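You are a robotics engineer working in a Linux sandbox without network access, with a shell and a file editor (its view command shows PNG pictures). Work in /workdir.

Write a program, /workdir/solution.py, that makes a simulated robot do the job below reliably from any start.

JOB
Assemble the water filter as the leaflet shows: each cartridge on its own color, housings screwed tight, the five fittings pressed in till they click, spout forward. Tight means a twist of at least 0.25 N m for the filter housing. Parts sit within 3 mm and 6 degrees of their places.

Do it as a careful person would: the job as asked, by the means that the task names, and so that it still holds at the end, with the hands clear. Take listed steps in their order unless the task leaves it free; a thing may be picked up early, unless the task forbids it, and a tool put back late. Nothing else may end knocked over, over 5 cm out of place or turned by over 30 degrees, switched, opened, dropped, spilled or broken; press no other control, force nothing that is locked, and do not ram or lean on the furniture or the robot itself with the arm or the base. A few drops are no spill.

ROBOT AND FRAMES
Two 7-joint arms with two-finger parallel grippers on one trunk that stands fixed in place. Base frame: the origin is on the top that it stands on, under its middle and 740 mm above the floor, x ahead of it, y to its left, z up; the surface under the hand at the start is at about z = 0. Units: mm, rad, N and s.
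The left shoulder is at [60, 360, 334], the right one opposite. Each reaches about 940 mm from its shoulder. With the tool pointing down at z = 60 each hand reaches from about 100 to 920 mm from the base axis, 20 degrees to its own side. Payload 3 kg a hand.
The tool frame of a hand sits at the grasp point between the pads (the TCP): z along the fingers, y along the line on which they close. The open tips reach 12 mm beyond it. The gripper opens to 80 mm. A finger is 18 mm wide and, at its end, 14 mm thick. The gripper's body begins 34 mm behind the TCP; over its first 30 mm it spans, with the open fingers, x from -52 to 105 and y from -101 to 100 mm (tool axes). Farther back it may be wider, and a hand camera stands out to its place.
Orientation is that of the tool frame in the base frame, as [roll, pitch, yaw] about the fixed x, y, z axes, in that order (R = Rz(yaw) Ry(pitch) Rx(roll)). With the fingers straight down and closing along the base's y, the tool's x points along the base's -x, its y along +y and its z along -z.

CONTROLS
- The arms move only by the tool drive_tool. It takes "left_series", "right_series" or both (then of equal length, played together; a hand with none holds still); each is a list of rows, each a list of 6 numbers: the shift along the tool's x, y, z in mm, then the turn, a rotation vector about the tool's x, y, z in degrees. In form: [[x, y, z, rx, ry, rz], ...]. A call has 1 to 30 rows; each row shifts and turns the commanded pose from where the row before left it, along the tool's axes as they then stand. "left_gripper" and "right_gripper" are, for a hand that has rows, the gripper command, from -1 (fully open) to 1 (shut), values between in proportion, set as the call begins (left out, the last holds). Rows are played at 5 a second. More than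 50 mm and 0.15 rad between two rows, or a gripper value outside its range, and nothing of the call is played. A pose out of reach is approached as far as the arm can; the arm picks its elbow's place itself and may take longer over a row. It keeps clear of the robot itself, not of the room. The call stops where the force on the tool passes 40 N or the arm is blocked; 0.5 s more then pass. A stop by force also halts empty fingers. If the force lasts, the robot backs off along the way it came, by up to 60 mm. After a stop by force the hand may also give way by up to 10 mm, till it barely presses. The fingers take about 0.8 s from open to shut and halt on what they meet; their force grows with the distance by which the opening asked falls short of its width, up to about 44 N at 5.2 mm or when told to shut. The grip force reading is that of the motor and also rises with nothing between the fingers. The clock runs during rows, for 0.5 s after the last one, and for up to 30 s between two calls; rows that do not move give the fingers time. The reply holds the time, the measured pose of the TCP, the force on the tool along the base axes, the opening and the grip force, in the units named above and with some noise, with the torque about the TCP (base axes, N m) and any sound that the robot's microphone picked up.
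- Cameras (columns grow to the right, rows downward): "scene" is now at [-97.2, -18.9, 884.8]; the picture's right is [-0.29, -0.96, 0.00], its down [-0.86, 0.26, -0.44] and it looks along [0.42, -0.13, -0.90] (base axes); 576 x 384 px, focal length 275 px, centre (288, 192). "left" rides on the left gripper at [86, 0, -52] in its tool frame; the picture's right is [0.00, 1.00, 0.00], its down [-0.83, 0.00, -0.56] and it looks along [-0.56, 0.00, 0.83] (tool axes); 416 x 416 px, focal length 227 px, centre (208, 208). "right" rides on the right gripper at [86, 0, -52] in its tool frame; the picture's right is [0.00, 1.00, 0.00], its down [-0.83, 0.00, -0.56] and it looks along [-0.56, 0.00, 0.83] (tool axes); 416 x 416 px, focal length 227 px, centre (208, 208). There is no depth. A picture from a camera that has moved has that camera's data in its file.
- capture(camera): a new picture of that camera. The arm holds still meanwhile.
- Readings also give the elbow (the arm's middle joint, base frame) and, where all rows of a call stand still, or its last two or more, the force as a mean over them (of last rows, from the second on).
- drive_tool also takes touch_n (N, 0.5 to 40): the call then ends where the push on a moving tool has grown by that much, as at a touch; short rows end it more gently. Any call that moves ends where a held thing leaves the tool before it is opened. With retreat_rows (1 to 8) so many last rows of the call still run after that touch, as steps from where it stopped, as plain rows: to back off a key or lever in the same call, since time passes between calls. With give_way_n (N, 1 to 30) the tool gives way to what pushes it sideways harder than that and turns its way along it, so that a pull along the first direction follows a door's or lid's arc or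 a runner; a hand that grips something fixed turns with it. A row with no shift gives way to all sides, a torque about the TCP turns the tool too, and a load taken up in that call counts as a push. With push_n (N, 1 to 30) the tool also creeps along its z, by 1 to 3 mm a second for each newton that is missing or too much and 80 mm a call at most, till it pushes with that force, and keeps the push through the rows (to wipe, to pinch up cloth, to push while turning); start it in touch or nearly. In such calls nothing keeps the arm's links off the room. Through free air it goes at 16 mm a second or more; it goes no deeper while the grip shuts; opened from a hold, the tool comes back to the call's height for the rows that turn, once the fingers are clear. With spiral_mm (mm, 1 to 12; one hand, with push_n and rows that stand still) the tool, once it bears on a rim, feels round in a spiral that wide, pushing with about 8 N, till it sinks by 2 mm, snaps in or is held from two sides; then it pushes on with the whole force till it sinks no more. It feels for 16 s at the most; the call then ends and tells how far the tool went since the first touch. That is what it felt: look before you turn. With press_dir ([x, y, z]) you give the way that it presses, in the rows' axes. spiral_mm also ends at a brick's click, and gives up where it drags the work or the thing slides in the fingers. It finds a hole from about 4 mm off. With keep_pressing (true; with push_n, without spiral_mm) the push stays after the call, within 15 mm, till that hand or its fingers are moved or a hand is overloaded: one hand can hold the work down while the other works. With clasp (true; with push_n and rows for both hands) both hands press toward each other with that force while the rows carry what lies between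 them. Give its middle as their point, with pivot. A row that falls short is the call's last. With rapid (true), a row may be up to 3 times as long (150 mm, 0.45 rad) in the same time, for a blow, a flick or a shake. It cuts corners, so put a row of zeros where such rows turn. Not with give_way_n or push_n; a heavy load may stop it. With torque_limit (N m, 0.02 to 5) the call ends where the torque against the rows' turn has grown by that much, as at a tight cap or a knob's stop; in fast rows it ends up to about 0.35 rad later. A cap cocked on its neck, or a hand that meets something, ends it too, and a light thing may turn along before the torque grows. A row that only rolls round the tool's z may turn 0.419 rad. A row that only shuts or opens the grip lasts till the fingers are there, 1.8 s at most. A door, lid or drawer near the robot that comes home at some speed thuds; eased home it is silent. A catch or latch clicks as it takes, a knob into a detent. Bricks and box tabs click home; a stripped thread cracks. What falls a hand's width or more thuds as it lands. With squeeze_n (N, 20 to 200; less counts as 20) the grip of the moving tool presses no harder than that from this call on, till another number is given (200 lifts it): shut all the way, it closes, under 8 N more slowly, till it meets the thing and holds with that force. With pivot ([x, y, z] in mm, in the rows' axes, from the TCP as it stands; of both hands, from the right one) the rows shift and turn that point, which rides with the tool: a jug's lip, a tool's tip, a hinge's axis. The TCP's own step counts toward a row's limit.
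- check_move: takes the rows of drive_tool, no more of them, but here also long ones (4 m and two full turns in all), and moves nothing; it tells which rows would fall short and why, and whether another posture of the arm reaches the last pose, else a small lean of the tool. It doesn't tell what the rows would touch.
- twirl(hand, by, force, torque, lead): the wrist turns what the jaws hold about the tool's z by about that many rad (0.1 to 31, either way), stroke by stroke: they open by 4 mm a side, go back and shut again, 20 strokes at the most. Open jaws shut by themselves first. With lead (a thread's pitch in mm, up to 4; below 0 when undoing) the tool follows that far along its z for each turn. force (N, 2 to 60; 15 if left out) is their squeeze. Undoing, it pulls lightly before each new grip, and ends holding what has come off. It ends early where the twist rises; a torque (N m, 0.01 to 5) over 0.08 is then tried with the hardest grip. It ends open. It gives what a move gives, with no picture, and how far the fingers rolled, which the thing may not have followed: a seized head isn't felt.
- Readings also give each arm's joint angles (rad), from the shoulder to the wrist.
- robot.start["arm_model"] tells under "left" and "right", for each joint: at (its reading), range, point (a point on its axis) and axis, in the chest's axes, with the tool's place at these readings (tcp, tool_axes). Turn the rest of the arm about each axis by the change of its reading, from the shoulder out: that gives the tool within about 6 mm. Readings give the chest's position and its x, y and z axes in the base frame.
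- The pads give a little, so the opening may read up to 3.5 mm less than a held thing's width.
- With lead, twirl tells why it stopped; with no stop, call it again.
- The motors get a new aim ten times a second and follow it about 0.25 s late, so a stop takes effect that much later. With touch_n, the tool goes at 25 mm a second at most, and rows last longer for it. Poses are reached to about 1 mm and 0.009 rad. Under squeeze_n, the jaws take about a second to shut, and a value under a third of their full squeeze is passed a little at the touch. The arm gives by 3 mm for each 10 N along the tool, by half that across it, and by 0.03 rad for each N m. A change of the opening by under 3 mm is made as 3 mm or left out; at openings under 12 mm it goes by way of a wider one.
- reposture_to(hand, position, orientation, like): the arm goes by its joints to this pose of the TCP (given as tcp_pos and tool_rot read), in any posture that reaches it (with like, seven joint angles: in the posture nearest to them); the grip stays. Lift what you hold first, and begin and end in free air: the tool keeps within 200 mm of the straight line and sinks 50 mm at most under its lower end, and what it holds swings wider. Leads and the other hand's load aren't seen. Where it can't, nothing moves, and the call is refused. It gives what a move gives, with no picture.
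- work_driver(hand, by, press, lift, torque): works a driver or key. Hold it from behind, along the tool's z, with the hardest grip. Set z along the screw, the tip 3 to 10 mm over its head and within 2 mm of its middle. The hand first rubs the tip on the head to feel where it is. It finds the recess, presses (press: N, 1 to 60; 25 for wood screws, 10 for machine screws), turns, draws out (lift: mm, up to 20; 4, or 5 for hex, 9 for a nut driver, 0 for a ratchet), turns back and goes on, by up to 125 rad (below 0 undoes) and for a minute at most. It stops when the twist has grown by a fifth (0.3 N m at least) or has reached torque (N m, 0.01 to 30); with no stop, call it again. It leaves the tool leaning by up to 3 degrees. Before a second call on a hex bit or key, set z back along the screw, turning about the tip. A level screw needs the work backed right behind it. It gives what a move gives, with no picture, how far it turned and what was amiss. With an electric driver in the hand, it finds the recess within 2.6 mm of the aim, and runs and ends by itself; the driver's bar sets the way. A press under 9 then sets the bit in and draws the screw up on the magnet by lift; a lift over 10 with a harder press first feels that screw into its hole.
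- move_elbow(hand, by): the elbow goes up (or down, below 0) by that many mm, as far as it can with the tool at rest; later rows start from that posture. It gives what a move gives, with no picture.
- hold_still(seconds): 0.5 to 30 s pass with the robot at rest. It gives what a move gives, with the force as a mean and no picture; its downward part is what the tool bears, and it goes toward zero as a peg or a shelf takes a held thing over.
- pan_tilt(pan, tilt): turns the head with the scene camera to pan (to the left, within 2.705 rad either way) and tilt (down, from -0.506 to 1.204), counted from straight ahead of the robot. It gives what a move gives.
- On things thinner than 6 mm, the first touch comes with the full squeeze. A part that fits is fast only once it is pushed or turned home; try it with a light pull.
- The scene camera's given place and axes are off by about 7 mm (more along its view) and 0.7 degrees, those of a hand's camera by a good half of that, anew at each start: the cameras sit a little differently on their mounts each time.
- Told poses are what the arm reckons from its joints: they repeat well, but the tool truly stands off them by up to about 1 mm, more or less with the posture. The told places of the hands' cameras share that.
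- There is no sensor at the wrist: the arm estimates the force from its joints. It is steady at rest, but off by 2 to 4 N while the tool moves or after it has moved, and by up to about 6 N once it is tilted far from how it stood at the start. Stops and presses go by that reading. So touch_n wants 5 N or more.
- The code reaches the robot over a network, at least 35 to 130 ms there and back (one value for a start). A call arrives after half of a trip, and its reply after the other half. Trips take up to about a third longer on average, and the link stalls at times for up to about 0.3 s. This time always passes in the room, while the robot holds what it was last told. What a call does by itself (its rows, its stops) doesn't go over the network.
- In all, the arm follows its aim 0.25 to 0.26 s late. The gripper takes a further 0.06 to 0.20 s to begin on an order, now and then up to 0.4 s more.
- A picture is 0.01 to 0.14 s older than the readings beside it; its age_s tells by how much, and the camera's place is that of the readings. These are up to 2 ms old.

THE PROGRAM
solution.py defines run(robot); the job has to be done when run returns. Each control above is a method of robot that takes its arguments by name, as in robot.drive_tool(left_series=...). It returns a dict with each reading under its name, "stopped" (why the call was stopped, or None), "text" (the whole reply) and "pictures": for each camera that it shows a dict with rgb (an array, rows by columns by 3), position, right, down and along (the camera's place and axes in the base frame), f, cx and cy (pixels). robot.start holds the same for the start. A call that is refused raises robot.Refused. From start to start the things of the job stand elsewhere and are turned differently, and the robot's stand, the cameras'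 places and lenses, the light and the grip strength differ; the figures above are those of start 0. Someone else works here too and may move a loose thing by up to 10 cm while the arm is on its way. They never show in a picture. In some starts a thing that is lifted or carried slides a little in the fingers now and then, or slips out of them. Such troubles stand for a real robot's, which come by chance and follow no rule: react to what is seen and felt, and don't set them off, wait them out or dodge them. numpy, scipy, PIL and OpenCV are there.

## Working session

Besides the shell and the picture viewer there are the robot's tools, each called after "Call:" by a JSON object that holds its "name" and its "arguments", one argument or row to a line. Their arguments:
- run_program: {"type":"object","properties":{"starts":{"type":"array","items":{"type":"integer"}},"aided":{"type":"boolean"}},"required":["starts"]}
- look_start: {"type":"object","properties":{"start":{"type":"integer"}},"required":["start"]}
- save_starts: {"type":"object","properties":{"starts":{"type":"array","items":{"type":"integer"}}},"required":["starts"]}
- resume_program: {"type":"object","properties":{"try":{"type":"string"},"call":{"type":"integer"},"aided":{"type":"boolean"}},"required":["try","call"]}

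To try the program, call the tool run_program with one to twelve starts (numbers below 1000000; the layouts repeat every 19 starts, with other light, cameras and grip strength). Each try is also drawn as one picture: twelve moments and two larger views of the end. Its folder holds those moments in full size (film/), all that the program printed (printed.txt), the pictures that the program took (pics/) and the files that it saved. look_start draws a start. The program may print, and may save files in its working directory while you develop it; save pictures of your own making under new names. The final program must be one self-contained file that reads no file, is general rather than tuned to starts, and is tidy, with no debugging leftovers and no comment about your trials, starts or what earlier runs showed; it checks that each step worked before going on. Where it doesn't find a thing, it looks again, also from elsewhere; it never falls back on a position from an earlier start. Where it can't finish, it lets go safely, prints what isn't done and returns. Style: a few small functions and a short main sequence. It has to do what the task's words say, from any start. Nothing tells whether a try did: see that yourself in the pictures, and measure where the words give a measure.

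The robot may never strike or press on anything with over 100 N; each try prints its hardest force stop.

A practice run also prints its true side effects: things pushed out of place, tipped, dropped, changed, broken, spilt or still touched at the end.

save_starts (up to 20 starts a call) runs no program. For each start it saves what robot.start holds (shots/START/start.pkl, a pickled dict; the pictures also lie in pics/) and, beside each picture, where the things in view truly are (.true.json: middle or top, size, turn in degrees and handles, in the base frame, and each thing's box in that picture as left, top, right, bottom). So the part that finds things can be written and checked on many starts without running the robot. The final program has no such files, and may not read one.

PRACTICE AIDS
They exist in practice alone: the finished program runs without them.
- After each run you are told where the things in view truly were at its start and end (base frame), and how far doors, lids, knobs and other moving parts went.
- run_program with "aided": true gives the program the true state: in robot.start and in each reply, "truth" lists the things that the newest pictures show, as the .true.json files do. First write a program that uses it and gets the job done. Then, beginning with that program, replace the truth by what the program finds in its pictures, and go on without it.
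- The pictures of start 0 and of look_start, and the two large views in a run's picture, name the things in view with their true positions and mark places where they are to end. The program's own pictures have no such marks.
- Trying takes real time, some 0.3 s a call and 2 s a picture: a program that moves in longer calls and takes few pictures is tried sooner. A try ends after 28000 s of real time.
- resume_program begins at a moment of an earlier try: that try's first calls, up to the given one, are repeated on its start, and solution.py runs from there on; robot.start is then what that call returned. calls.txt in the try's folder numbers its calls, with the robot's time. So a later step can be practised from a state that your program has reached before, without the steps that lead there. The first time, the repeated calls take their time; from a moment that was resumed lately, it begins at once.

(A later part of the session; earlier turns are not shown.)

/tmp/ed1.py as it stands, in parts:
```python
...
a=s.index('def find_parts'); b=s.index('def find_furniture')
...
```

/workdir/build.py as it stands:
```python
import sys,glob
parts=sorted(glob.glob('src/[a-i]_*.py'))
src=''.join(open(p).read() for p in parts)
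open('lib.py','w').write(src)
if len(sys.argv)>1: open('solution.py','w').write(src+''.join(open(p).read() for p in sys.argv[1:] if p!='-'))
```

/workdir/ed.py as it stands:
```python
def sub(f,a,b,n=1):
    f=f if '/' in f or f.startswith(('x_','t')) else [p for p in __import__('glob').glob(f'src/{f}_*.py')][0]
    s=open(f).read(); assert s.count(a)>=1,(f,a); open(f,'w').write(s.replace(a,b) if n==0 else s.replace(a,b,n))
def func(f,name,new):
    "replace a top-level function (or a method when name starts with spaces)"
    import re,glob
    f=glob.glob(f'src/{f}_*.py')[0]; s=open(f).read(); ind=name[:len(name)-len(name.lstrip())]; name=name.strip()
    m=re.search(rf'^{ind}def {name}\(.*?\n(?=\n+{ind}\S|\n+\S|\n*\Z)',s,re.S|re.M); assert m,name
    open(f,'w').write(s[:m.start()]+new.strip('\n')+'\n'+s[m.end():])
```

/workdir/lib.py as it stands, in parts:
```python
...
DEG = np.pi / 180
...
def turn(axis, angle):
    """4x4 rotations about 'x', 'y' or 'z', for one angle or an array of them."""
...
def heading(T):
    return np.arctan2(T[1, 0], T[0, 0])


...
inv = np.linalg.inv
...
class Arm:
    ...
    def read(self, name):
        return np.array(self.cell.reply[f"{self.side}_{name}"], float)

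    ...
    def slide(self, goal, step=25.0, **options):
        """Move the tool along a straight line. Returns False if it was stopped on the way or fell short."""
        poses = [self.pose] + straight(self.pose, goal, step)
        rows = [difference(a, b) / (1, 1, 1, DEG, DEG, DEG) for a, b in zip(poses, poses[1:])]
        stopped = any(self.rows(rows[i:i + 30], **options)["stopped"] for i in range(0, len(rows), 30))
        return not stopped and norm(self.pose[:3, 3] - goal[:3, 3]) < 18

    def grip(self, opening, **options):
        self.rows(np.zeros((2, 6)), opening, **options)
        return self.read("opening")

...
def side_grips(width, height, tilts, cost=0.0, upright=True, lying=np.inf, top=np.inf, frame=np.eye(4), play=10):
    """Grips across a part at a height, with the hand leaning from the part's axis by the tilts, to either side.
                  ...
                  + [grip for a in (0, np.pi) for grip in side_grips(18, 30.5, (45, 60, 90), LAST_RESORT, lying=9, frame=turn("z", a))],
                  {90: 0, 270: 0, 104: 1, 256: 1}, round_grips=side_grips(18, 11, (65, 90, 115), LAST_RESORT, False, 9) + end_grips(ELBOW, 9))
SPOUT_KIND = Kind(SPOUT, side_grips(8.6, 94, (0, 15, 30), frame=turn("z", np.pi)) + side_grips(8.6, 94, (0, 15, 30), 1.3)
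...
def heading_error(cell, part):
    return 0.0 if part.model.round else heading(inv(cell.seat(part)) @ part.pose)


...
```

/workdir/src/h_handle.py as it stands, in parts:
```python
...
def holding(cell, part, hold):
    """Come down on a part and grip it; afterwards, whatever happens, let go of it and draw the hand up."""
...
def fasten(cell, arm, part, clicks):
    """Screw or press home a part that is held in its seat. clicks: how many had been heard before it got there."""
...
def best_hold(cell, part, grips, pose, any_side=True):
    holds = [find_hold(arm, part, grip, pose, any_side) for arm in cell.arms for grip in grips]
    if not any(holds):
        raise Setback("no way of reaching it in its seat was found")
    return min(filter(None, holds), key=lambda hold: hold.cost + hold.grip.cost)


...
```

```bash
cd /workdir && python3 - <<'EOF'
from ed import *
func('h','refasten','''
def refasten(cell, part):
    """Grip a part that stands loose in its seat and turn it to its heading. If that takes little, screw or press it home."""
    hold = best_hold(cell, part, [grip for grip in part.kind.grips if grip.upright], part.pose)
    seat, error, arm, clicks = cell.seat(part), heading_error(cell, part), hold.arm, cell.clicks
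    slight = abs(error) < 4 * DEG               # then half of it may be the cameras' own
    with holding(cell, part, hold):
        if not part.model.round:
            arm.slide(seat @ turn("z", -error / 2 if slight else -error) @ inv(seat) @ arm.pose, torque_limit=0.5)
        if slight:
            fasten(cell, arm, part, clicks)
''')
EOF
for s in 57 61 63 64 68; do echo "== $s"; grep -B7 -A2 "SETBACK" runs/027_start$s/out.txt | grep -v survey | cut -c1-190 | head -45; done; grep -c MOVE runs/027_*/out.txt; grep -h "PRESS\|REFASTEN\|slow" runs/027_*/out.txt | wc -l
```

```text
== 57
 #1115 see filter spout 0.67 at [ 174. -357.   72.] lean 3 hd -61 err [-1.2 -1.8 -1.5] tilt 3 yaw -62 
filter spout: no way of gripping it was found
  #1131 SETBACK a step of the leaflet could not be finished
Stopped: a step of the leaflet could not be finished
Not done: filter spout
== 61
 #493 refit filter housing 0.40>0.41 by [-0.2 -0.1  0. ] 0.0deg; at [442.  -4.  28.] lean 90 err [-1.7 -0.6 -0.5] tilt 90
  #509 t963 drive l [581.3 450.6 101.9] F [-1.  0.  2.] op 35.1 stopped in row 9: touch
  #509 lowered 7.0 [ 0.9 -0. ]
 #518 see filter housing 0.33 at [581. 450.  52.] lean 0 err [-0.1 -0.6 -0.5] tilt 0 
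#518 t974 MOVE filter housing: left tilt 0 w35/10 cost 0.0,0.0,0.3 rise 44,104 -> filter base [334.  50.  50.] lean 0
 #522 refit filter housing 0.25>0.24 by [-1.5 -0.4  0. ] 0.0deg; at [579. 450.  52.] lean 0 err [-1.6 -1.  -0.5] tilt 0
  #528 t992 repos l [593.8 478.2 204.1] F [-1.  0. -1.] op 0.0 stopped: the held thing left the tool
  #528 SETBACK it slipped out of the fingers
filter housing: it slipped out of the fingers
--
  #680 t1366 twirl l [334.1  51.5 147.5] F [-1. -0.  0.] op 52.4 fingers rolled: 12.409 strokes: 6 stopped: the twist at the wrist rose to the torque asked for
 #686 refit filter base 0.24>0.28 by [0.4 1.3 0. ] 0.1deg; at [305.  51.  32.] lean 0 hd -0 err [-0.3  0.2 -0.5] tilt 0 yaw 0
 #686 see filter housing 0.66 at [335.  51.  95.] lean 0 err [-0.5  0.3 -1.4] tilt 0 
 #695 see inlet elbow 0.63 at [ 150. -212.    9.] lean 90 hd 175 err [-1.6 -0.   0. ] tilt 90 yaw 86 
#695 t1391 MOVE inlet elbow: left tilt -90 w18/10 cost 2.8,2.5,0.7 rise 44,44 -> None [458. 380.  19.] lean 90
 #699 refit inlet elbow 0.61>0.63 by [0.3 0.3 0. ] 0.0deg; at [ 151. -212.    9.] lean 90 hd 175 err [-1.3  0.3  0. ] tilt 90 yaw 86
  #702 t1406 drive l [ 159.5 -203.8   21.8] F [-2.  0.  0.] op 28.6 stopped in row 3: touch
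  #702 SETBACK the hand met something on its way down
inlet elbow: the hand met something on its way down
== 63
 #123 refit filter base 0.47>0.53 by [-0.2  0.5  0. ] 0.3deg; at [305. 151.  32.] lean 0 hd -0 err [-0.2  0.8 -0.5] tilt 0 yaw 0
  #126 t228 drive r [334.9 151.7  69. ] F [-1. -2.  1.] op 52.0 stopped in row 8: touch
 #133 refit filter base 0.44>0.48 by [1.2 1.  0. ] 0.1deg; at [306. 151.  32.] lean 0 hd -0 err [ 1.2  1.3 -0.5] tilt 0 yaw 0
 #133 see seal ring 0.66 at [339. 153.  52.] lean 20 err [1.  0.9 0.9] tilt 20 
#133 t237 MOVE seal ring: right tilt 0 w5/7 cost 0.0,2.9,2.6 rise 68,56 -> filter base [335. 150.  57.] lean 0
 #137 refit seal ring 0.79>0.79 by [-0.5  0.5  0. ] 0.0deg; at [339. 153.  52.] lean 20 err [0.5 1.4 0.9] tilt 20
  #140 t252 drive r [352.4 130.7  72.6] F [-0. -1.  0.] op 11.8 stopped in row 3: touch
  #140 SETBACK the hand met something on its way down
seal ring: the hand met something on its way down
== 64
  #512 t1134 twirl r [334.9  62.4 146.8] F [-1.  1.  2.] op 54.1 fingers rolled: 12.479 strokes: 7 stopped: the twist at the wrist rose to the torque asked for
 #519 refit filter base 0.53>0.61 by [ 1.4 -1.   0. ] 0.3deg; at [307. 149.  32.] lean 0 hd -0 err [ 1.5  0.6 -0.5] tilt 0 yaw 0
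 #519 see filter housing 0.78 at [336.  62.  96.] lean 0 err [ 1.   0.4 -0.3] tilt 0 
 #534 see inlet elbow 0.72 at [ 154. -217.    9.] lean 91 hd 124 err [-0.9 -1.4  0.3] tilt 90 yaw 34 
#534 t1170 MOVE inlet elbow: left tilt -90 w18/10 cost 2.8,2.8,0.7 rise 44,44 -> None [460. 578.  19.] lean 90
 #539 refit inlet elbow 0.68>0.75 by [0.6 0.7 0. ] 0.0deg; at [ 155. -217.    9.] lean 91 hd 124 err [-0.3 -0.8  0.3] tilt 90 yaw 34
  #542 t1187 drive l [ 166.7 -219.2   22.9] F [ 0. -1. -0.] op 27.9 stopped in row 4: touch
  #542 SETBACK the hand met something on its way down
inlet elbow: the hand met something on its way down
--
  #756 t1607 drive20 r [257.4  92.6  67.9] F [-3.  2.  2.] op 28.6 the right went: [-1.2, -0.3, -10.9] heard: snap stopped in row 8: sank/held
 #770 refit filter base 0.28>0.45 by [1.7 1.9 0. ] 0.4deg; at [307. 150.  32.] lean 0 hd 0 err [ 2.   1.6 -0.5] tilt 0 yaw 0
 #770 see tap knob 0.76 at [263.  93.  58.] lean 0 err [1.5 1.  0.6] tilt 0 
 #787 see inlet elbow 0.71 at [ 154. -217.    9.] lean 91 hd 124 err [-0.9 -1.3  0.3] tilt 90 yaw 34 
#787 t1663 MOVE inlet elbow: left tilt -90 w18/10 cost 2.8,5.9,0.0 rise 44,44 -> None [432. 529.  28.] lean 104
 #792 refit inlet elbow 0.67>0.77 by [0.7 0.6 0. ] 0.0deg; at [ 155. -217.    9.] lean 91 hd 124 err [-0.2 -0.7  0.3] tilt 90 yaw 34
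  #795 t1681 drive l [ 166.6 -218.9   22.8] F [-2.  0.  5.] op 27.5 stopped in row 4: touch
  #795 SETBACK the hand met something on its way down
inlet elbow: the hand met something on its way down
== 68
 #62 refit filter base 0.44>0.51 by [ 0.6 -0.5  0. ] 0.0deg; at [306. -52.  32.] lean 0 hd -0 err [ 1.4 -1.8 -0.5] tilt 0 yaw 0
  #65 lowered 0.2 [ 0.2 -0.2]
 #72 refit filter base 0.43>0.47 by [ 0.1 -0.5  0. ] 0.3deg; at [306. -52.  32.] lean 0 hd -0 err [ 1.  -1.8 -0.5] tilt 0 yaw 0
 #72 see seal ring 0.70 at [339.  32.  52.] lean 20 err [ 2.5 -1.   0.9] tilt 20 
#72 t153 MOVE seal ring: left tilt 0 w5/5 cost 2.0,2.1,2.2 rise 68,56 -> filter base [336.  35.  57.] lean 0
 #80 refit seal ring 0.21>0.75 by [-3.4  1.9  0. ] 0.0deg; at [335.  34.  52.] lean 20 err [-0.9  0.8  0.9] tilt 20
  #83 t177 drive l [354.5  51.   70.8] F [0. 1. 1.] op 10.5 stopped in row 5: touch
  #83 SETBACK the hand met something on its way down
seal ring: the hand met something on its way down
--
 #192 refit filter base 0.44>0.45 by [-0.8  1.1  0. ] 0.2deg; at [305. -51.  32.] lean 0 hd 0 err [-0.2 -0.7 -0.5] tilt 0 yaw 0
 #192 see seal ring 0.66 at [336.  33.  52.] lean 20 err [ 0.4 -0.   0.5] tilt 20 
#192 t376 MOVE seal ring: left tilt 15 w5/7 cost 2.0,2.4,1.9 rise 68,56 -> filter base [336.  34.  57.] lean 0
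 #196 refit seal ring 0.84>0.87 by [ 0.6 -0.4  0. ] 0.0deg; at [337.  33.  52.] lean 20 err [ 1.  -0.4  0.5] tilt 20
  #199 t389 drive l [356.1  50.2  74.5] F [ 5.  3. -0.] op 12.5 stopped in row 4: touch
  #199 SETBACK the hand met something on its way down
seal ring: the hand met something on its way down
--
  #324 t602 drive28 r [ 337.7 -136.8  101.8] F [-2. -4. 27.] op 37.5 
 #336 refit filter base 0.38>0.48 by [-1.   1.5  0. ] 0.4deg; at [304. -50.  32.] lean 0 hd -0 err [-0.6 -0.1 -0.5] tilt 0 yaw 0
 #336 see mineral cartridge 0.73 at [ 334. -138.   77.] lean 0 err [-0.7 -1.9 -1. ] tilt 0 
 #346 see filter housing 0.47 at [ 432. -418.   38.] lean 90 err [-0.  -1.8 -0.6] tilt 90 
#346 t639 MOVE filter housing: right tilt -55 w35/10 cost 1.5,0.0,1.5 rise 56,44 -> None [420. 258.  10.] lean 0
 #350 refit filter housing 0.29>0.45 by [ 1.6 -0.9  0. ] 0.0deg; at [ 434. -419.   38.] lean 90 err [ 1.6 -2.6 -0.6] tilt 90
  #353 t652 drive r [ 479.1 -392.    45.9] F [-2.  0.  3.] op 44.5 stopped in row 3: touch
  #353 SETBACK the hand met something on its way down
filter housing: the hand met something on its way down
runs/027_start57/out.txt:22
runs/027_start58/out.txt:0
runs/027_start59/out.txt:23
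runs/027_start60/out.txt:21
runs/027_start61/out.txt:26
runs/027_start62/out.txt:21
runs/027_start63/out.txt:26
runs/027_start64/out.txt:25
runs/027_start65/out.txt:20
runs/027_start66/out.txt:9
runs/027_start67/out.txt:21
runs/027_start68/out.txt:22
19
```

```bash
cd /workdir && python3 - <<'EOF'
from ed import *
sub('f','side_grips(18, 11, (65, 90, 115)','side_grips(18, 9.5, (65, 90, 115)')
EOF
python3 build.py; awk '{l=length($0); if(l>140)a++; else if(l>130)b++; else if(l>120)c++} END{print a,b,c,NR}' lib.py; awk 'length($0)>130{print FILENAME":"FNR": "$0}' src/[a-i]_*.py; cat > unused.py <<'EOF'
import ast,re,sys,collections
src=open('lib.py').read(); T=ast.parse(src)
used=collections.Counter()
for n in ast.walk(T):
    if isinstance(n,ast.Name) and isinstance(n.ctx,ast.Load): used[n.id]+=1
    if isinstance(n,ast.Attribute) and isinstance(n.ctx,ast.Load): used[n.attr]+=1
for n in ast.walk(T):
    if isinstance(n,(ast.FunctionDef,ast.ClassDef)) and not used[n.name] and not n.name.startswith('__'): print('unused def',n.name)
    if isinstance(n,ast.Name) and isinstance(n.ctx,ast.Store) and not used[n.id] and n.id!='_': print('unused name',n.id,n.lineno)
    if isinstance(n,ast.Attribute) and isinstance(n.ctx,ast.Store) and not used[n.attr]: print('unused attr',n.attr,n.lineno)
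    if isinstance(n,ast.FunctionDef):
        L={x.id for x in ast.walk(n) if isinstance(x,ast.Name) and isinstance(x.ctx,ast.Load)}
        for x in [a.arg for a in n.args.args]+[x.id for x in ast.walk(n) if isinstance(x,ast.Name) and isinstance(x.ctx,ast.Store)]:
            if x not in L and x not in('_','self'): print('unused local',n.name,x)
defs=collections.Counter(n.name for n in T.body if isinstance(n,(ast.FunctionDef,ast.ClassDef))); print([k for k,v in defs.items() if v>1])
import builtins
known=set(dir(builtins))|{n.id for n in ast.walk(T) if isinstance(n,ast.Name) and isinstance(n.ctx,ast.Store)}|{n.name for n in ast.walk(T) if isinstance(n,(ast.FunctionDef,ast.ClassDef,ast.ExceptHandler))}|{n.arg for n in ast.walk(T) if isinstance(n,ast.arg)}|{(n.asname or n.name) for n in ast.walk(T) if isinstance(n,ast.alias)}
print('undefined',{n.id for n in ast.walk(T) if isinstance(n,ast.Name) and n.id not in known})
EOF
python3 unused.py
```

```text
6 15 53 1726
src/b_models.py:23:     arch = [rod(8.6, (-5.5, 5.5), "chrome", shift(-26, 0, 90.5) @ turn("y", -a) @ shift(26)) for a in np.arange(11.25, 180, 22.5) * DEG]
src/b_models.py:35: RIB_BOARD = Model([SLAB] + [box((-141.5, -68.5), (y - 7, y + 7), (10, 18), "wood") for y in (-90, 0, 90)], key="gray", headings=SQUARE)
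src/b_models.py:43: RING = Model([rod(58.8, (0.8, 4.2), "red", bore=48.8)], [rod(58.8, (0, 5), bore=48.8)], "red", askew=turn("x", np.radians((25, 55, 85))))
src/b_models.py:48:                rod(16.2, (0, 22.4), "blue", SIDEWAYS), rod(12.6, (22.4, 25.2), "white", SIDEWAYS)], key="blue", leans=(0, 90, 180, 270),
src/b_models.py:52: STOPPER = Model([rod(9.6, (0, STEM), "red"), rod(18, (STEM, 26.8), "red"), rod(21.7, (26.8, 31.7), "red")], key="red", leans=(0, 82, 180))
src/d_vision.py:123:     return Outline(*(part[pick] for part in (points, normals / (norm(normals)[..., None] + 1e-9), inside, outside, valid * share)))
src/d_vision.py:131:     return view.maps[(line.inside,) + inner] * behind * (1 - 0.5 * view.maps[(line.inside,) + outer]) * contrast / (contrast + 0.004)
src/d_vision.py:207:             J = np.array([(misses(x + step) - now) / 1e-4 if s else step[0] * 0 * now for step, s in zip(np.eye(len(x)) * 1e-4, scale)]).T
src/d_vision.py:288:     propped = overlap(model, shift(z=6) @ at_rest(model, free, near), near) > -3 or np.ptp(floor_under(apply(free, model.points)[:, :2], near)) > 3
src/d_vision.py:289:     return higher(*((match(model, pose[None], views, others=near)[0, 0] - doubt - 0.03 * max(overlap(model, pose, near) - 2, 0), pose)
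src/f_plan.py:40:     body = apply(part.pose, np.vstack([move_balls(p.frame, ball_grid([0], [0], p.half[2] * spread(5), 0))[:, :3] for p in part.model.hull]))
src/f_plan.py:89: HOUSING_KIND = Kind(HOUSING, side_grips(35, 103, [0]) + side_grips(35, 105, (25, 45, 55), 1.0, False) + side_grips(35, 101, (75, 90), 1.0, False)
src/f_plan.py:99:                   + [grip for a in (0, np.pi) for grip in side_grips(18, 30.5, (45, 60, 90), LAST_RESORT, lying=9, frame=turn("z", a))],
src/f_plan.py:100:                   {90: 0, 270: 0, 104: 1, 256: 1}, round_grips=side_grips(18, 9.5, (65, 90, 115), LAST_RESORT, False, 9) + end_grips(ELBOW, 9))
src/f_plan.py:103:                   + [grip for bend in SPOUT.hull[5::3] for grip in side_grips(8.6, 0, [90], 12, False, 6, frame=bend.frame @ turn("z", np.pi / 2))],
src/f_plan.py:119:         levels = turn("z", circle(2) + (np.arctan2(self.pose[2, 1], self.pose[2, 0]) if np.sin(lean(self.pose)) > 0.3 else np.pi / 2))
src/f_plan.py:174:     low, tall = ((cell.distance(np.c_[spots, np.full((len(spots), 2), (z, 0))], [part]) < gap).reshape(floor.shape) for z, gap in ((16, 4.5), (80, 9)))
src/f_plan.py:243:     stops = stopovers(cell, part, part.kind.stops if part.model in (SPOUT, RING) else [(shift(*-part.pose[:3, 3]) @ part.pose, 0)])
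src/f_plan.py:247:     return first_move(cell, part, [Stop(part.pose, 0, None)] * 2 + stops, grips, (gaps > 4) * (0.1 + 4 * ramp(gaps, 40, 12) + 3 * ramp(gaps, 12, 4)))
src/g_look.py:57:             choices = [(abs(yaw) + up / 50, arm, camera_pose(point, yaw, 13 * DEG, 480 + up)) for yaw in (0, -0.5, 0.5) for up in (0, 50)]
src/h_handle.py:197:     sweeps = [Grip(turn("z", np.arctan2(x, -y) + a) @ shift(z=13) @ DOWN, size, play, 12 * np.sin(a) ** 2, True) for a in circle(24)]
unused def run
[]
undefined set()
```

```bash
cd /workdir && ls && wc -l src/*.py && awk 'length($0)>130{print FILENAME":"FNR": "$0}' src/[a-i]_*.py; cat build.py; cat ed.py
```

```text
ba.py
build.py
cal_004_right.npy
cal_005_left.npy
cal_005_right.npy
dims.py
ds.py
e1.py
e10.py
e11.py
e12.py
e2.py
e3.py
e4.py
e5.py
e6.py
e7.py
e8.py
e9.py
ed.py
fake.py
k.py
ld.py
lib.py
logm.py
mont.py
par.sh
pics
pl.py
runs
shots
show.py
solution.py
src
st_elbow.py
st_hand.py
st_snap.py
st_spiral.py
start0
t.py
t2.py
tb.py
tc.py
tcast.py
tcast2.py
tcm.py
tcm2.py
tcm3.py
tf.py
th.py
th2.py
th3.py
th4.py
th5.py
th6.py
th7.py
th8.py
tm.py
tn.py
tp.py
tq.py
tr.py
trg.py
tsg.py
tsg2.py
tsl.py
tsp.py
tv.py
tva.sh
tw.py
unused.py
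v
x_cm.py
x_collect.py
x_debug.py
x_e1.py
x_res.py
  226 src/a_geom.py
   62 src/b_models.py
  130 src/c_kin.py
  349 src/d_vision.py
  220 src/e_robot.py
   60 src/exp_lib.py
  255 src/f_plan.py
  179 src/g_look.py
  209 src/h_handle.py
   96 src/i_main.py
 1786 total
src/b_models.py:23:     arch = [rod(8.6, (-5.5, 5.5), "chrome", shift(-26, 0, 90.5) @ turn("y", -a) @ shift(26)) for a in np.arange(11.25, 180, 22.5) * DEG]
src/b_models.py:35: RIB_BOARD = Model([SLAB] + [box((-141.5, -68.5), (y - 7, y + 7), (10, 18), "wood") for y in (-90, 0, 90)], key="gray", headings=SQUARE)
src/b_models.py:43: RING = Model([rod(58.8, (0.8, 4.2), "red", bore=48.8)], [rod(58.8, (0, 5), bore=48.8)], "red", askew=turn("x", np.radians((25, 55, 85))))
src/b_models.py:48:                rod(16.2, (0, 22.4), "blue", SIDEWAYS), rod(12.6, (22.4, 25.2), "white", SIDEWAYS)], key="blue", leans=(0, 90, 180, 270),
src/b_models.py:52: STOPPER = Model([rod(9.6, (0, STEM), "red"), rod(18, (STEM, 26.8), "red"), rod(21.7, (26.8, 31.7), "red")], key="red", leans=(0, 82, 180))
src/d_vision.py:123:     return Outline(*(part[pick] for part in (points, normals / (norm(normals)[..., None] + 1e-9), inside, outside, valid * share)))
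src/d_vision.py:131:     return view.maps[(line.inside,) + inner] * behind * (1 - 0.5 * view.maps[(line.inside,) + outer]) * contrast / (contrast + 0.004)
src/d_vision.py:207:             J = np.array([(misses(x + step) - now) / 1e-4 if s else step[0] * 0 * now for step, s in zip(np.eye(len(x)) * 1e-4, scale)]).T
src/d_vision.py:288:     propped = overlap(model, shift(z=6) @ at_rest(model, free, near), near) > -3 or np.ptp(floor_under(apply(free, model.points)[:, :2], near)) > 3
src/d_vision.py:289:     return higher(*((match(model, pose[None], views, others=near)[0, 0] - doubt - 0.03 * max(overlap(model, pose, near) - 2, 0), pose)
src/f_plan.py:40:     body = apply(part.pose, np.vstack([move_balls(p.frame, ball_grid([0], [0], p.half[2] * spread(5), 0))[:, :3] for p in part.model.hull]))
src/f_plan.py:89: HOUSING_KIND = Kind(HOUSING, side_grips(35, 103, [0]) + side_grips(35, 105, (25, 45, 55), 1.0, False) + side_grips(35, 101, (75, 90), 1.0, False)
src/f_plan.py:99:                   + [grip for a in (0, np.pi) for grip in side_grips(18, 30.5, (45, 60, 90), LAST_RESORT, lying=9, frame=turn("z", a))],
src/f_plan.py:100:                   {90: 0, 270: 0, 104: 1, 256: 1}, round_grips=side_grips(18, 9.5, (65, 90, 115), LAST_RESORT, False, 9) + end_grips(ELBOW, 9))
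src/f_plan.py:103:                   + [grip for bend in SPOUT.hull[5::3] for grip in side_grips(8.6, 0, [90], 12, False, 6, frame=bend.frame @ turn("z", np.pi / 2))],
src/f_plan.py:119:         levels = turn("z", circle(2) + (np.arctan2(self.pose[2, 1], self.pose[2, 0]) if np.sin(lean(self.pose)) > 0.3 else np.pi / 2))
src/f_plan.py:174:     low, tall = ((cell.distance(np.c_[spots, np.full((len(spots), 2), (z, 0))], [part]) < gap).reshape(floor.shape) for z, gap in ((16, 4.5), (80, 9)))
src/f_plan.py:243:     stops = stopovers(cell, part, part.kind.stops if part.model in (SPOUT, RING) else [(shift(*-part.pose[:3, 3]) @ part.pose, 0)])
src/f_plan.py:247:     return first_move(cell, part, [Stop(part.pose, 0, None)] * 2 + stops, grips, (gaps > 4) * (0.1 + 4 * ramp(gaps, 40, 12) + 3 * ramp(gaps, 12, 4)))
src/g_look.py:57:             choices = [(abs(yaw) + up / 50, arm, camera_pose(point, yaw, 13 * DEG, 480 + up)) for yaw in (0, -0.5, 0.5) for up in (0, 50)]
src/h_handle.py:197:     sweeps = [Grip(turn("z", np.arctan2(x, -y) + a) @ shift(z=13) @ DOWN, size, play, 12 * np.sin(a) ** 2, True) for a in circle(24)]
import sys,glob
parts=sorted(glob.glob('src/[a-i]_*.py'))
src=''.join(open(p).read() for p in parts)
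open('lib.py','w').write(src)
if len(sys.argv)>1: open('solution.py','w').write(src+''.join(open(p).read() for p in sys.argv[1:] if p!='-'))
def sub(f,a,b,n=1):
    f=f if '/' in f or f.startswith(('x_','t')) else [p for p in __import__('glob').glob(f'src/{f}_*.py')][0]
    s=open(f).read(); assert s.count(a)>=1,(f,a); open(f,'w').write(s.replace(a,b) if n==0 else s.replace(a,b,n))
def func(f,name,new):
    "replace a top-level function (or a method when name starts with spaces)"
    import re,glob
    f=glob.glob(f'src/{f}_*.py')[0]; s=open(f).read(); ind=name[:len(name)-len(name.lstrip())]; name=name.strip()
    m=re.search(rf'^{ind}def {name}\(.*?\n(?=\n+{ind}\S|\n+\S|\n*\Z)',s,re.S|re.M); assert m,name
    open(f,'w').write(s[:m.start()]+new.strip('\n')+'\n'+s[m.end():])
```

```bash
cd /workdir && cat src/a_geom.py src/b_models.py src/c_kin.py
```

```text
"""Assembles the water filter in the leaflet's order: seal rings, cartridges, housings, fittings, spout.

Every thing has a model made of boxes and cylinders. The models are fitted to the hand cameras'
pictures, and the same models tell which grasps and arm paths are free. Units: mm, rad, N.
"""
import contextlib
import itertools
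from collections import namedtuple

import cv2
import numpy as np
from scipy.sparse.csgraph import dijkstra
from scipy.spatial.transform import Rotation

DEG = np.pi / 180
RNG = np.random.default_rng(0)


class Setback(Exception):
    """A step did not work out; the part is looked for again and the step is planned anew."""


class Refusal(Setback):
    """The robot refused a call, and nothing moved."""


# ---------------------------------------------------------------- geometry

def turn(axis, angle):
    """4x4 rotations about 'x', 'y' or 'z', for one angle or an array of them."""
    i, j = {"x": (1, 2), "y": (2, 0), "z": (0, 1)}[axis]
    T = np.zeros(np.shape(angle) + (4, 4)) + np.eye(4)
    T[..., i, i] = T[..., j, j] = np.cos(angle)
    T[..., j, i] = np.sin(angle)
    T[..., i, j] = -np.sin(angle)
    return T


def shift(x=0.0, y=0.0, z=0.0):
    """4x4 translations, for numbers or arrays."""
    xyz = np.stack(np.broadcast_arrays(x, y, z), -1)
    T = np.zeros(xyz.shape[:-1] + (4, 4)) + np.eye(4)
    T[..., :3, 3] = xyz
    return T


def small_motion(step):
    """The 4x4 matrix of a shift (step[:3]) and a rotation vector (step[3:])."""
    T = shift(*step[:3])
    T[:3, :3] = Rotation.from_rotvec(step[3:]).as_matrix()
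    return T


def difference(a, b):
    """Shift and rotation vector that lead from pose a to pose b, in a's axes."""
    T = inv(a) @ b
    return np.r_[T[:3, 3], Rotation.from_matrix(T[:3, :3]).as_rotvec()]


def apply(T, points):
    return points @ np.swapaxes(T[..., :3, :3], -1, -2) + T[..., None, :3, 3]


def lean(T):
    """Angle between a pose's z and the vertical."""
    return np.arccos(np.clip(T[..., 2, 2], -1, 1))


def heading(T):
    return np.arctan2(T[1, 0], T[0, 0])


def norm(v):
    return np.linalg.norm(v, axis=-1)


def circle(n):
    return np.arange(n) * 2 * np.pi / n


def ramp(value, zero, one):
    return np.clip((value - zero) / (one - zero), 0, 1)


inv = np.linalg.inv
Piece = namedtuple("Piece", "frame half round bore paint")


def box(x, y, z, paint=None, frame=np.eye(4)):
    """A box over the three ranges."""
    span = np.array([x, y, z], float)
    return Piece(frame @ shift(*span.mean(1)), np.ptp(span, axis=1) / 2, False, 0, paint)


def rod(diameter, z, paint=None, frame=np.eye(4), bore=0):
    """A cylinder or a tube along z."""
    r = diameter / 2
    return box((-r, r), (-r, r), z, paint, frame)._replace(round=True, bore=bore / 2)


def corners(piece):
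    """Points whose convex hull is the piece."""
    flat = np.c_[np.cos(circle(32)), np.sin(circle(32))] if piece.round else [(1, 1), (1, -1), (-1, -1), (-1, 1)]
    unit = np.vstack([np.c_[flat, np.full(len(flat), z)] for z in (-1, 1)])
    return apply(piece.frame, unit * piece.half)


def depth_outside(piece, points):
    """Signed distance of points (in the model's frame) from the piece."""
    p = np.abs((points - piece.frame[:3, 3]) @ piece.frame[:3, :3])
    d = p - piece.half
    if piece.round:
        r = norm(p[..., :2])
        d = np.stack([np.maximum(r - piece.half[0], piece.bore - r) if piece.bore else r - piece.half[0], d[..., 2]], -1)
    return norm(np.maximum(d, 0)) + np.minimum(d.max(-1), 0)


def ray_hit(piece, origins, rays):
    """How far along each ray the piece begins; inf where the ray misses it."""
    o, d = (origins - piece.frame[:3, 3]) @ piece.frame[:3, :3], rays @ piece.frame[:3, :3] + 1e-9
    middle, half = -o / d, piece.half / np.abs(d)
    if not piece.round:
        near, far = (middle - half).max(-1), (middle + half).min(-1)
    else:
        speed = d[..., 0] ** 2 + d[..., 1] ** 2
        closest = -(o[..., 0] * d[..., 0] + o[..., 1] * d[..., 1]) / speed
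        miss = (o[..., 0] ** 2 + o[..., 1] ** 2) / speed - closest ** 2
        outer, inner = (np.sqrt(np.maximum(r ** 2 / speed - miss, 0)) for r in (piece.half[0], piece.bore))
        near = np.maximum(closest - outer, middle[..., 2] - half[..., 2])
        far = np.minimum(closest + outer, middle[..., 2] + half[..., 2])
        near = np.where(np.abs(near - closest) < inner, closest + inner, near)
    return np.where((near < far) & (near > 0), near, np.inf)


def edges(piece, spacing):
    """Points on a piece's sharp edges, and the edges' directions there."""
    points = []
    if piece.round:
        for r in {piece.half[0], piece.bore} - {0}:
            points += [((r * np.cos(a), r * np.sin(a), z), (-np.sin(a), np.cos(a), 0))
                       for a in circle(int(max(6 * r / spacing, min(2 * r, 18)))) for z in (-piece.half[2], piece.half[2])]
    else:
        for i in range(3):
            points += [(np.roll((t, u, v), i) * piece.half, np.eye(3)[i])
                       for t in spread(2 * piece.half[i] / spacing) for u in (-1, 1) for v in (-1, 1)]
    points = np.array(points) @ piece.frame[:3, :3].T
    points[:, 0] += piece.frame[:3, 3]
    return points


def spread(count):
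    """About that many numbers, evenly spread between -1 and 1."""
    count = int(count + 0.7)
    return (2 * np.arange(count) + 1) / max(count, 1) - 1


class Model:
    """The shape of a thing: painted pieces for the cameras, and the hull that the hands keep off.

    key is the paint to look for first, leans are the angles from upright at which the thing can rest,
    headings the ways in which it may be turned when it stands, and askew further turns to look for.
    """

    def __init__(self, pieces, hull=None, key=None, leans=(0,), headings=(0,), askew=()):
        self.pieces, self.hull, self.key = pieces, hull or pieces, key
        self.points = np.vstack([corners(p) for p in self.hull])
        self.low, self.high = self.points.min(0), self.points.max(0)
        self.middle = (self.low + self.high) / 2
        self.radius = norm(self.points - self.middle).max()
        self.spacing = self.radius / 9
        self.edges = np.vstack([edges(p, self.spacing) for p in pieces])
        self.round = len(headings) == 1
        self.leans = np.array(leans) * DEG
        self.rests = np.array([turn("z", a) @ turn("x", b) for b in self.leans
                               for a in (circle(30) if np.sin(b) > 0.1 else headings)]
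                              + [turn("z", a) @ tilted for tilted in askew for a in circle(20)])

    def set_down(self, turns, spots):
        """Poses with these turns that have the middle over the spots and the lowest point at their height."""
        points = apply(turns, self.points - self.middle)
        return shift(spots[..., 0], spots[..., 1], spots[..., 2] - points[..., 2].min(-1)) @ turns @ shift(*-self.middle)

    def distance(self, pose, balls, limit=40.0):
        """How far balls (..., 4: centre and radius) are from the thing at this pose, up to limit."""
        result = np.full(balls.shape[:-1], limit)
        local = (balls[..., :3] - pose[:3, 3]) @ pose[:3, :3]
        near = np.maximum(self.low - local, local - self.high).max(-1) < balls[..., 3] + limit
        if near.any():
            local, radii = local[near], balls[..., 3][near]
            result[near] = np.minimum(limit, np.min([depth_outside(p, local) for p in self.hull], 0) - radii)
        return result


def move_balls(T, balls):
    centres = apply(T, balls[:, :3])
    return np.concatenate([centres, np.broadcast_to(balls[:, 3:], centres.shape[:-1] + (1,))], -1)


def ball_grid(xs, ys, zs, radius):
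    return np.array([(x, y, z, radius) for x in xs for y in ys for z in zs], float)


def cheapest_path(cost, true_cost, patience):
    """The cheapest path from node 0 to node 1, or None.

    cost holds a guess for each edge (0: no edge); true_cost is asked only for edges on promising paths.
    """
    known = np.zeros(cost.shape, bool)
    for _ in range(patience):
        lengths, previous = dijkstra(cost, directed=False, indices=1, return_predecessors=True)
        if np.isinf(lengths[0]):
            break
        path = [0]
        while path[-1] != 1:
            path.append(previous[path[-1]])
        for a, b in zip(path, path[1:]):
            if not known[a, b]:
                guess, known[a, b], known[b, a] = max(cost[a, b], cost[b, a]), True, True
                cost[a, b] = cost[b, a] = true_cost(a, b)
                if not 0 < cost[a, b] <= guess:
                    break
        else:
            return path
    return None


# ---------------------------------------------------------------- the things
# A part's z is up when it is assembled, and its origin is the middle of its lower end.

FAR_END = 720       # of the part of the table that the arms can work on
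BASE_TOP, PORT_TOP, NECK_TOP, PEG_TOP, STEM = 39.2, 52.2, 53.8, 63.0, 11.3
NECKS = {"white": (30, 86), "black": (30, 0), "green": (30, -86)}
PORTS = {"blue": (-44, 108), "brass": (-44, 52), "red": (-44, -4), "black": (-44, -56), "white": (-44, -108)}
SQUARE = np.arange(-45, 46, 7.5) * DEG


def base_model():
    skin = (BASE_TOP, BASE_TOP + 0.2)
    hull = [box((-67.5, 67.5), (-129.5, 129.5), (0, BASE_TOP), "gray")]
    hull += [rod(46.8, (BASE_TOP, NECK_TOP), paint, shift(*at), bore=42) for paint, at in NECKS.items()]
    hull += [rod(12, (BASE_TOP, PEG_TOP), paint, shift(*at)) for paint, at in NECKS.items()]
    hull += [rod(20, (BASE_TOP, PORT_TOP), paint, shift(*at), bore=11) for paint, at in PORTS.items()]
    floors = [rod(size, skin, paint, shift(*at)) for size, places in ((42, NECKS), (11, PORTS)) for paint, at in places.items()]
    labels = [box((-42.2, -35.4), (-16, 16), skin, paint, shift(*at)) for paint, at in NECKS.items()]
    return Model(hull + floors + labels, hull, "green", headings=SQUARE)


def spout_model():
    arch = [rod(8.6, (-5.5, 5.5), "chrome", shift(-26, 0, 90.5) @ turn("y", -a) @ shift(26)) for a in np.arange(11.25, 180, 22.5) * DEG]
    pipe = [rod(9.6, (0, STEM), "white"), rod(19.4, (STEM, 38.5), "white"), rod(8.6, (38.5, 90.5), "chrome"),
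            rod(8.6, (77, 90.5), "chrome", shift(-52))]
    return Model(pipe + arch, key="white", leans=(0, 90, 270), headings=circle(30))


def cartridge_model(paint):
    return Model([rod(37.3, (0.3, 77.7), paint, bore=13), rod(13, (3, 75), "black")], [rod(37.5, (0, 78))], paint, (0, 90))


SLAB = box((-165, 165), (-140, 140), (0, 10), "gray")
BASE = base_model()
RIB_BOARD = Model([SLAB] + [box((-141.5, -68.5), (y - 7, y + 7), (10, 18), "wood") for y in (-90, 0, 90)], key="gray", headings=SQUARE)
BAR_TOP, PEG_HOLES = 25.5, [(-35.2, -84), (-35.2, 76), (-115, -84), (-115, -4), (-115, 76)]
BARS = [box((x - 14, x + 14), (-110, 111), (10, BAR_TOP), "wood") for x in (-35.2, -115)]
PEG_BOARD = Model([SLAB] + BARS + [rod(10.6, (BAR_TOP, BAR_TOP + 0.2), "black", shift(*at)) for at in PEG_HOLES], [SLAB] + BARS,
                  "gray", headings=SQUARE)
LEAFLET_FACE = box((0, 2), (-210.5, 210.5), (0, 297), "paper", shift(-96, 0, 6) @ turn("y", 30 * DEG))
LEAFLET = Model([LEAFLET_FACE], [LEAFLET_FACE, box((-97, 97), (-212, 212), (0, 10)), box((20, 97), (-212, 212), (0, 200))],
                "paper", headings=SQUARE)
RING = Model([rod(58.8, (0.8, 4.2), "red", bore=48.8)], [rod(58.8, (0, 5), bore=48.8)], "red", askew=turn("x", np.radians((25, 55, 85))))
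HOUSING = Model([rod(56.5, (0.3, 14), "blue", bore=50.4), rod(55.3, (14, 82), "glass", bore=50.4), rod(56.5, (82, 87), "blue"),
                 rod(35, (87, 104.6), "blue")], [rod(57, (0, 88)), rod(35.5, (88, 105))], "blue", (0, 90, 180))
SIDEWAYS = shift(z=30.5) @ turn("y", np.pi / 2)
ELBOW = Model([rod(10, (0, STEM), "white"), rod(18, (STEM, 37.5), "blue"), rod(12.5, (37.5, 39.8), "blue"),
               rod(16.2, (0, 22.4), "blue", SIDEWAYS), rod(12.6, (22.4, 25.2), "white", SIDEWAYS)], key="blue", leans=(0, 90, 180, 270),
              headings=circle(30), askew=[turn("x", np.pi / 2) @ turn("z", roll * DEG) for roll in (45, 90, 135)])
GAUGE = Model([rod(9.5, (0, STEM), "brass"), rod(14.2, (STEM, 19.8), "brass"), rod(37.7, (19.8, 34.2), "brass"),
               rod(34.7, (34.2, 34.5), "white")], key="brass", leans=(0, 55, 90, 180))
STOPPER = Model([rod(9.6, (0, STEM), "red"), rod(18, (STEM, 26.8), "red"), rod(21.7, (26.8, 31.7), "red")], key="red", leans=(0, 82, 180))
KNOB = Model([rod(9.5, (0, STEM), "gloss"), rod(17.5, (STEM, 15.6), "gloss"), rod(29.2, (15.6, 31.2), "gloss")], key="black",
             leans=(0, 90, 180))
SPOUT = spout_model()
FITTINGS = (ELBOW, GAUGE, STOPPER, KNOB, SPOUT)
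CARTRIDGES = {paint: cartridge_model(paint) for paint in NECKS}
UNSEEN = Model([box((150, 760), (-700, 700), (0, 140)), box((480, 760), (-450, 450), (0, 262))])
POLE = Model([rod(120, (0, 110)), box((0, 88), (-60, 60), (0, 110)), rod(56, (0, 1000)), box((-180, 60), (-90, 90), (800, 1000))])
PEDESTAL = Model([rod(170, (0, 270)), box((-160, 0), (-95, 95), (0, 130))])     # with the margin that the robot keeps


# ---------------------------------------------------------------- the arms and hands
# Figures are those of the right arm, stretched straight up, from its shoulder; the left is its mirror image.

JOINT_AXES = "zyzyzyz"
JOINT_POINTS = np.array([(0, 0, 0), (0, 0, 0), (0, 0, 316), (82.5, 0, 316), (0, 0, 700), (0, 0, 700), (-88, 0, 807)])
TOOL_AT_ZERO = shift(-88, 0, 907)
JOINT_LOW = np.array([-2.862, -1.727, -2.862, 0.105, -2.862, -0.575, -3.647])
JOINT_HIGH = np.array([2.862, 1.727, 2.862, 3.036, 2.862, 3.124, 2.076])
JOINT_WEIGHT = np.array([1.2, 1.2, 1.0, 1.0, 0.7, 0.7, 0.5])
PARKED = np.array([0.45, -0.4, -1.3, 1.6, 0.0, 1.6, -0.4])
LINK_BALLS = {
    1: [(0, 55, 0, 62), (0, -55, 0, 62), (0, 0, 100, 62), (0, 0, 170, 60)],
    2: [(0, 0, 235, 60), (45, 25, 285, 60), (82, 55, 316, 56)],
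    3: [(82, -55, 316, 56), (45, -25, 350, 60), (0, 0, 410, 60)],
    4: [(0, 0, 470, 58), (0, 35, 520, 52), (0, 70, 570, 42), (0, 85, 620, 38), (0, 65, 665, 50), (0, 65, 700, 58)],
    5: [(0, 0, 700, 52), (-45, 0, 700, 52), (-88, 0, 680, 50), (-88, 0, 725, 48)],
    6: [(-88, 0, 760, 48), (-88, 0, 785, 47), (-88, -65, 775, 30)],
}
LINK_BALLS = {link: np.array(balls, float) for link, balls in LINK_BALLS.items()}
PALM_BALLS = np.vstack([
    ball_grid((-13, 13), np.linspace(-94, 94, 17), [-41], 8), ball_grid((-14, 14), np.linspace(-85, 85, 9), [-62], 18),
    ball_grid([0], np.linspace(-72, 72, 7), [-88], 32), ball_grid((-46, -36), (-14, 0, 14), (-46, -61, -76), 9),
    [(90, 0, -61, 20), (92, 9, -55, 10), (92, -9, -55, 10), (65, 0, -69, 13), (45, 0, -76, 13)]]) + (0, 0, 0, 2)
CAMERA_MOUNT = shift(86, 0, -52) @ turn("y", -34.2 * DEG) @ turn("z", np.pi / 2)
DOWN = turn("y", np.pi)


def finger_pieces(opening):
    """The two fingers, each as its tip, its slanted middle and its root."""
    y = opening / 2
    return [box((-9.5, 9.5), (y + a, y + b), z, frame=turn("z", side)) for side in (0, np.pi)
            for a, b, z in ((0, 14, (-9, 12)), (6, 22, (-22, -9)), (10, 27, (-40, -22)))]


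def hand_balls(opening):
    """Balls and points that outline the hand at this opening, in the tool's frame."""
    y = opening / 2
    finger = np.vstack([ball_grid((-9, 0, 9), (y, y + 7, y + 14), (12, 5, -2, -9), 0),
                        ball_grid((-4, 4), [y + 14], [-17], 8), ball_grid((-3, 3), [y + 18], [-28], 9)])
    return np.vstack([finger, finger * (1, -1, 1, 1), PALM_BALLS])


def body_balls(model):
    """Balls that fill a model, for when it is carried."""
    balls = []
    for piece in model.hull:
        r, h = max(piece.half[:2]), piece.half[2]
        along = np.linspace(-1, 1, int(2 * h / r) + 2) * max(h - 0.6 * r, 0)
        balls.append(move_balls(piece.frame, ball_grid([0], [0], along, 1.15 * r)))
    return np.vstack(balls)


class Kinematics:
    """Forward and inverse kinematics of one arm, for many postures at once."""

    def __init__(self, side):
        self.mirror = np.diag([1.0, -1.0 if side == "left" else 1.0, 1.0, 1.0])
        self.shoulder = self.mirror @ shift(60, -360, 334)

    def links(self, q):
        frames, T = [], self.shoulder
        for j, (axis, point) in enumerate(zip(JOINT_AXES, JOINT_POINTS)):
            step = turn(axis, q[..., j])
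            step[..., :3, 3] = point - step[..., :3, :3] @ point
            T = T @ step
            frames.append(T)
        return frames

    def tool(self, q):
        return self.links(q)[-1] @ TOOL_AT_ZERO @ self.mirror

    def balls(self, q, hand):
        """Balls round the links and round the hand (given in the tool's frame), in the base frame."""
        frames = self.links(q)
        arm = np.concatenate([move_balls(frames[link], balls) for link, balls in LINK_BALLS.items()], -2)
        return arm, move_balls(frames[-1] @ TOOL_AT_ZERO @ self.mirror, hand)

    def postures(self, pose, spare=0.14):
        """Postures that reach a tool pose and stay off the joints' limits, swept over the last joint."""
        T = inv(self.shoulder) @ pose @ self.mirror
        q7 = np.tile(np.arange(JOINT_LOW[6] + spare, JOINT_HIGH[6] - spare, 0.04), 2)
        R6 = T[:3, :3] @ turn("z", -q7)[:, :3, :3]
        v = -np.einsum("nji,nj->ni", R6, T[:3, 3] + R6 @ (88, 0, -207))
        upper, fore = np.hypot(82.5, 316), np.hypot(82.5, 384)
        with np.errstate(invalid="ignore"):
            q4 = np.arccos(((v ** 2).sum(1) - upper ** 2 - fore ** 2) / (2 * upper * fore))
            q4 += np.arctan2(82.5, 316) + np.arctan2(82.5, 384)
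            u = turn("y", -q4)[:, :3, :3] @ (-82.5, 0, -316) + (82.5, 0, -384)
            branch = np.repeat([1, -1], len(q7) // 2)
            q6 = branch * np.arccos(u[:, 2] / np.hypot(v[:, 0], v[:, 2])) - np.arctan2(v[:, 0], v[:, 2])
        w = np.einsum("nij,nj->ni", turn("y", q6)[:, :3, :3], v)
        q5 = np.arctan2(0, u[:, 0]) - np.arctan2(w[:, 1], w[:, 0])
        R3 = R6 @ (turn("y", -q6) @ turn("z", -q5) @ turn("y", -q4))[:, :3, :3]
        q1, q2, q3 = np.arctan2(R3[:, 1, 2], R3[:, 0, 2]), lean(R3), np.arctan2(R3[:, 2, 1], -R3[:, 2, 0])
        q = np.c_[q1, q2, q3, q4, q5, q6, q7]
        q = np.vstack([q, q * (1, -1, 1, 1, 1, 1, 1) + (np.pi, 0, np.pi, 0, 0, 0, 0)])
        centre = (JOINT_LOW + JOINT_HIGH) / 2
        q = (q - centre + np.pi) % (2 * np.pi) - np.pi + centre
        return q[(joint_room(q) > spare) & (np.abs(q[:, 2]) < 2.1)]

    def follow(self, q, poses):
        """The postures that the arm takes from q on along a row of tool poses, as far as it can reach them."""
        way, nudges = [], np.vstack([np.zeros(7), np.eye(7) * 1e-4])
        for pose in poses:
            for _ in range(5):
                T = inv(self.tool(q + nudges)) @ pose
                error = np.c_[T[:, :3, 3], 300 * Rotation.from_matrix(T[:, :3, :3]).as_rotvec()]
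                if norm(error[0]) < 0.3:
                    break
                J = (error[0] - error[1:]).T / 1e-4
                q = q + J.T @ np.linalg.solve(J @ J.T + 25 * np.eye(6), error[0])
            if norm(error[0]) > 1 or joint_room(q) < 0.06:
                break
            way.append(q)
        return np.array(way).reshape(-1, 7)


def joint_room(q):
    return np.minimum(q - JOINT_LOW, JOINT_HIGH - q).min(-1)


def effort(a, b):
    return norm((a - b) * JOINT_WEIGHT)


def strain(q):
    """How awkward a posture is: near a joint's limit, twisted, or stretched out."""
    return 6 * np.maximum(0, 0.4 - joint_room(q)) + 0.4 * q[..., 2] ** 2 + 4 * np.maximum(0, 0.95 - q[..., 3])
```

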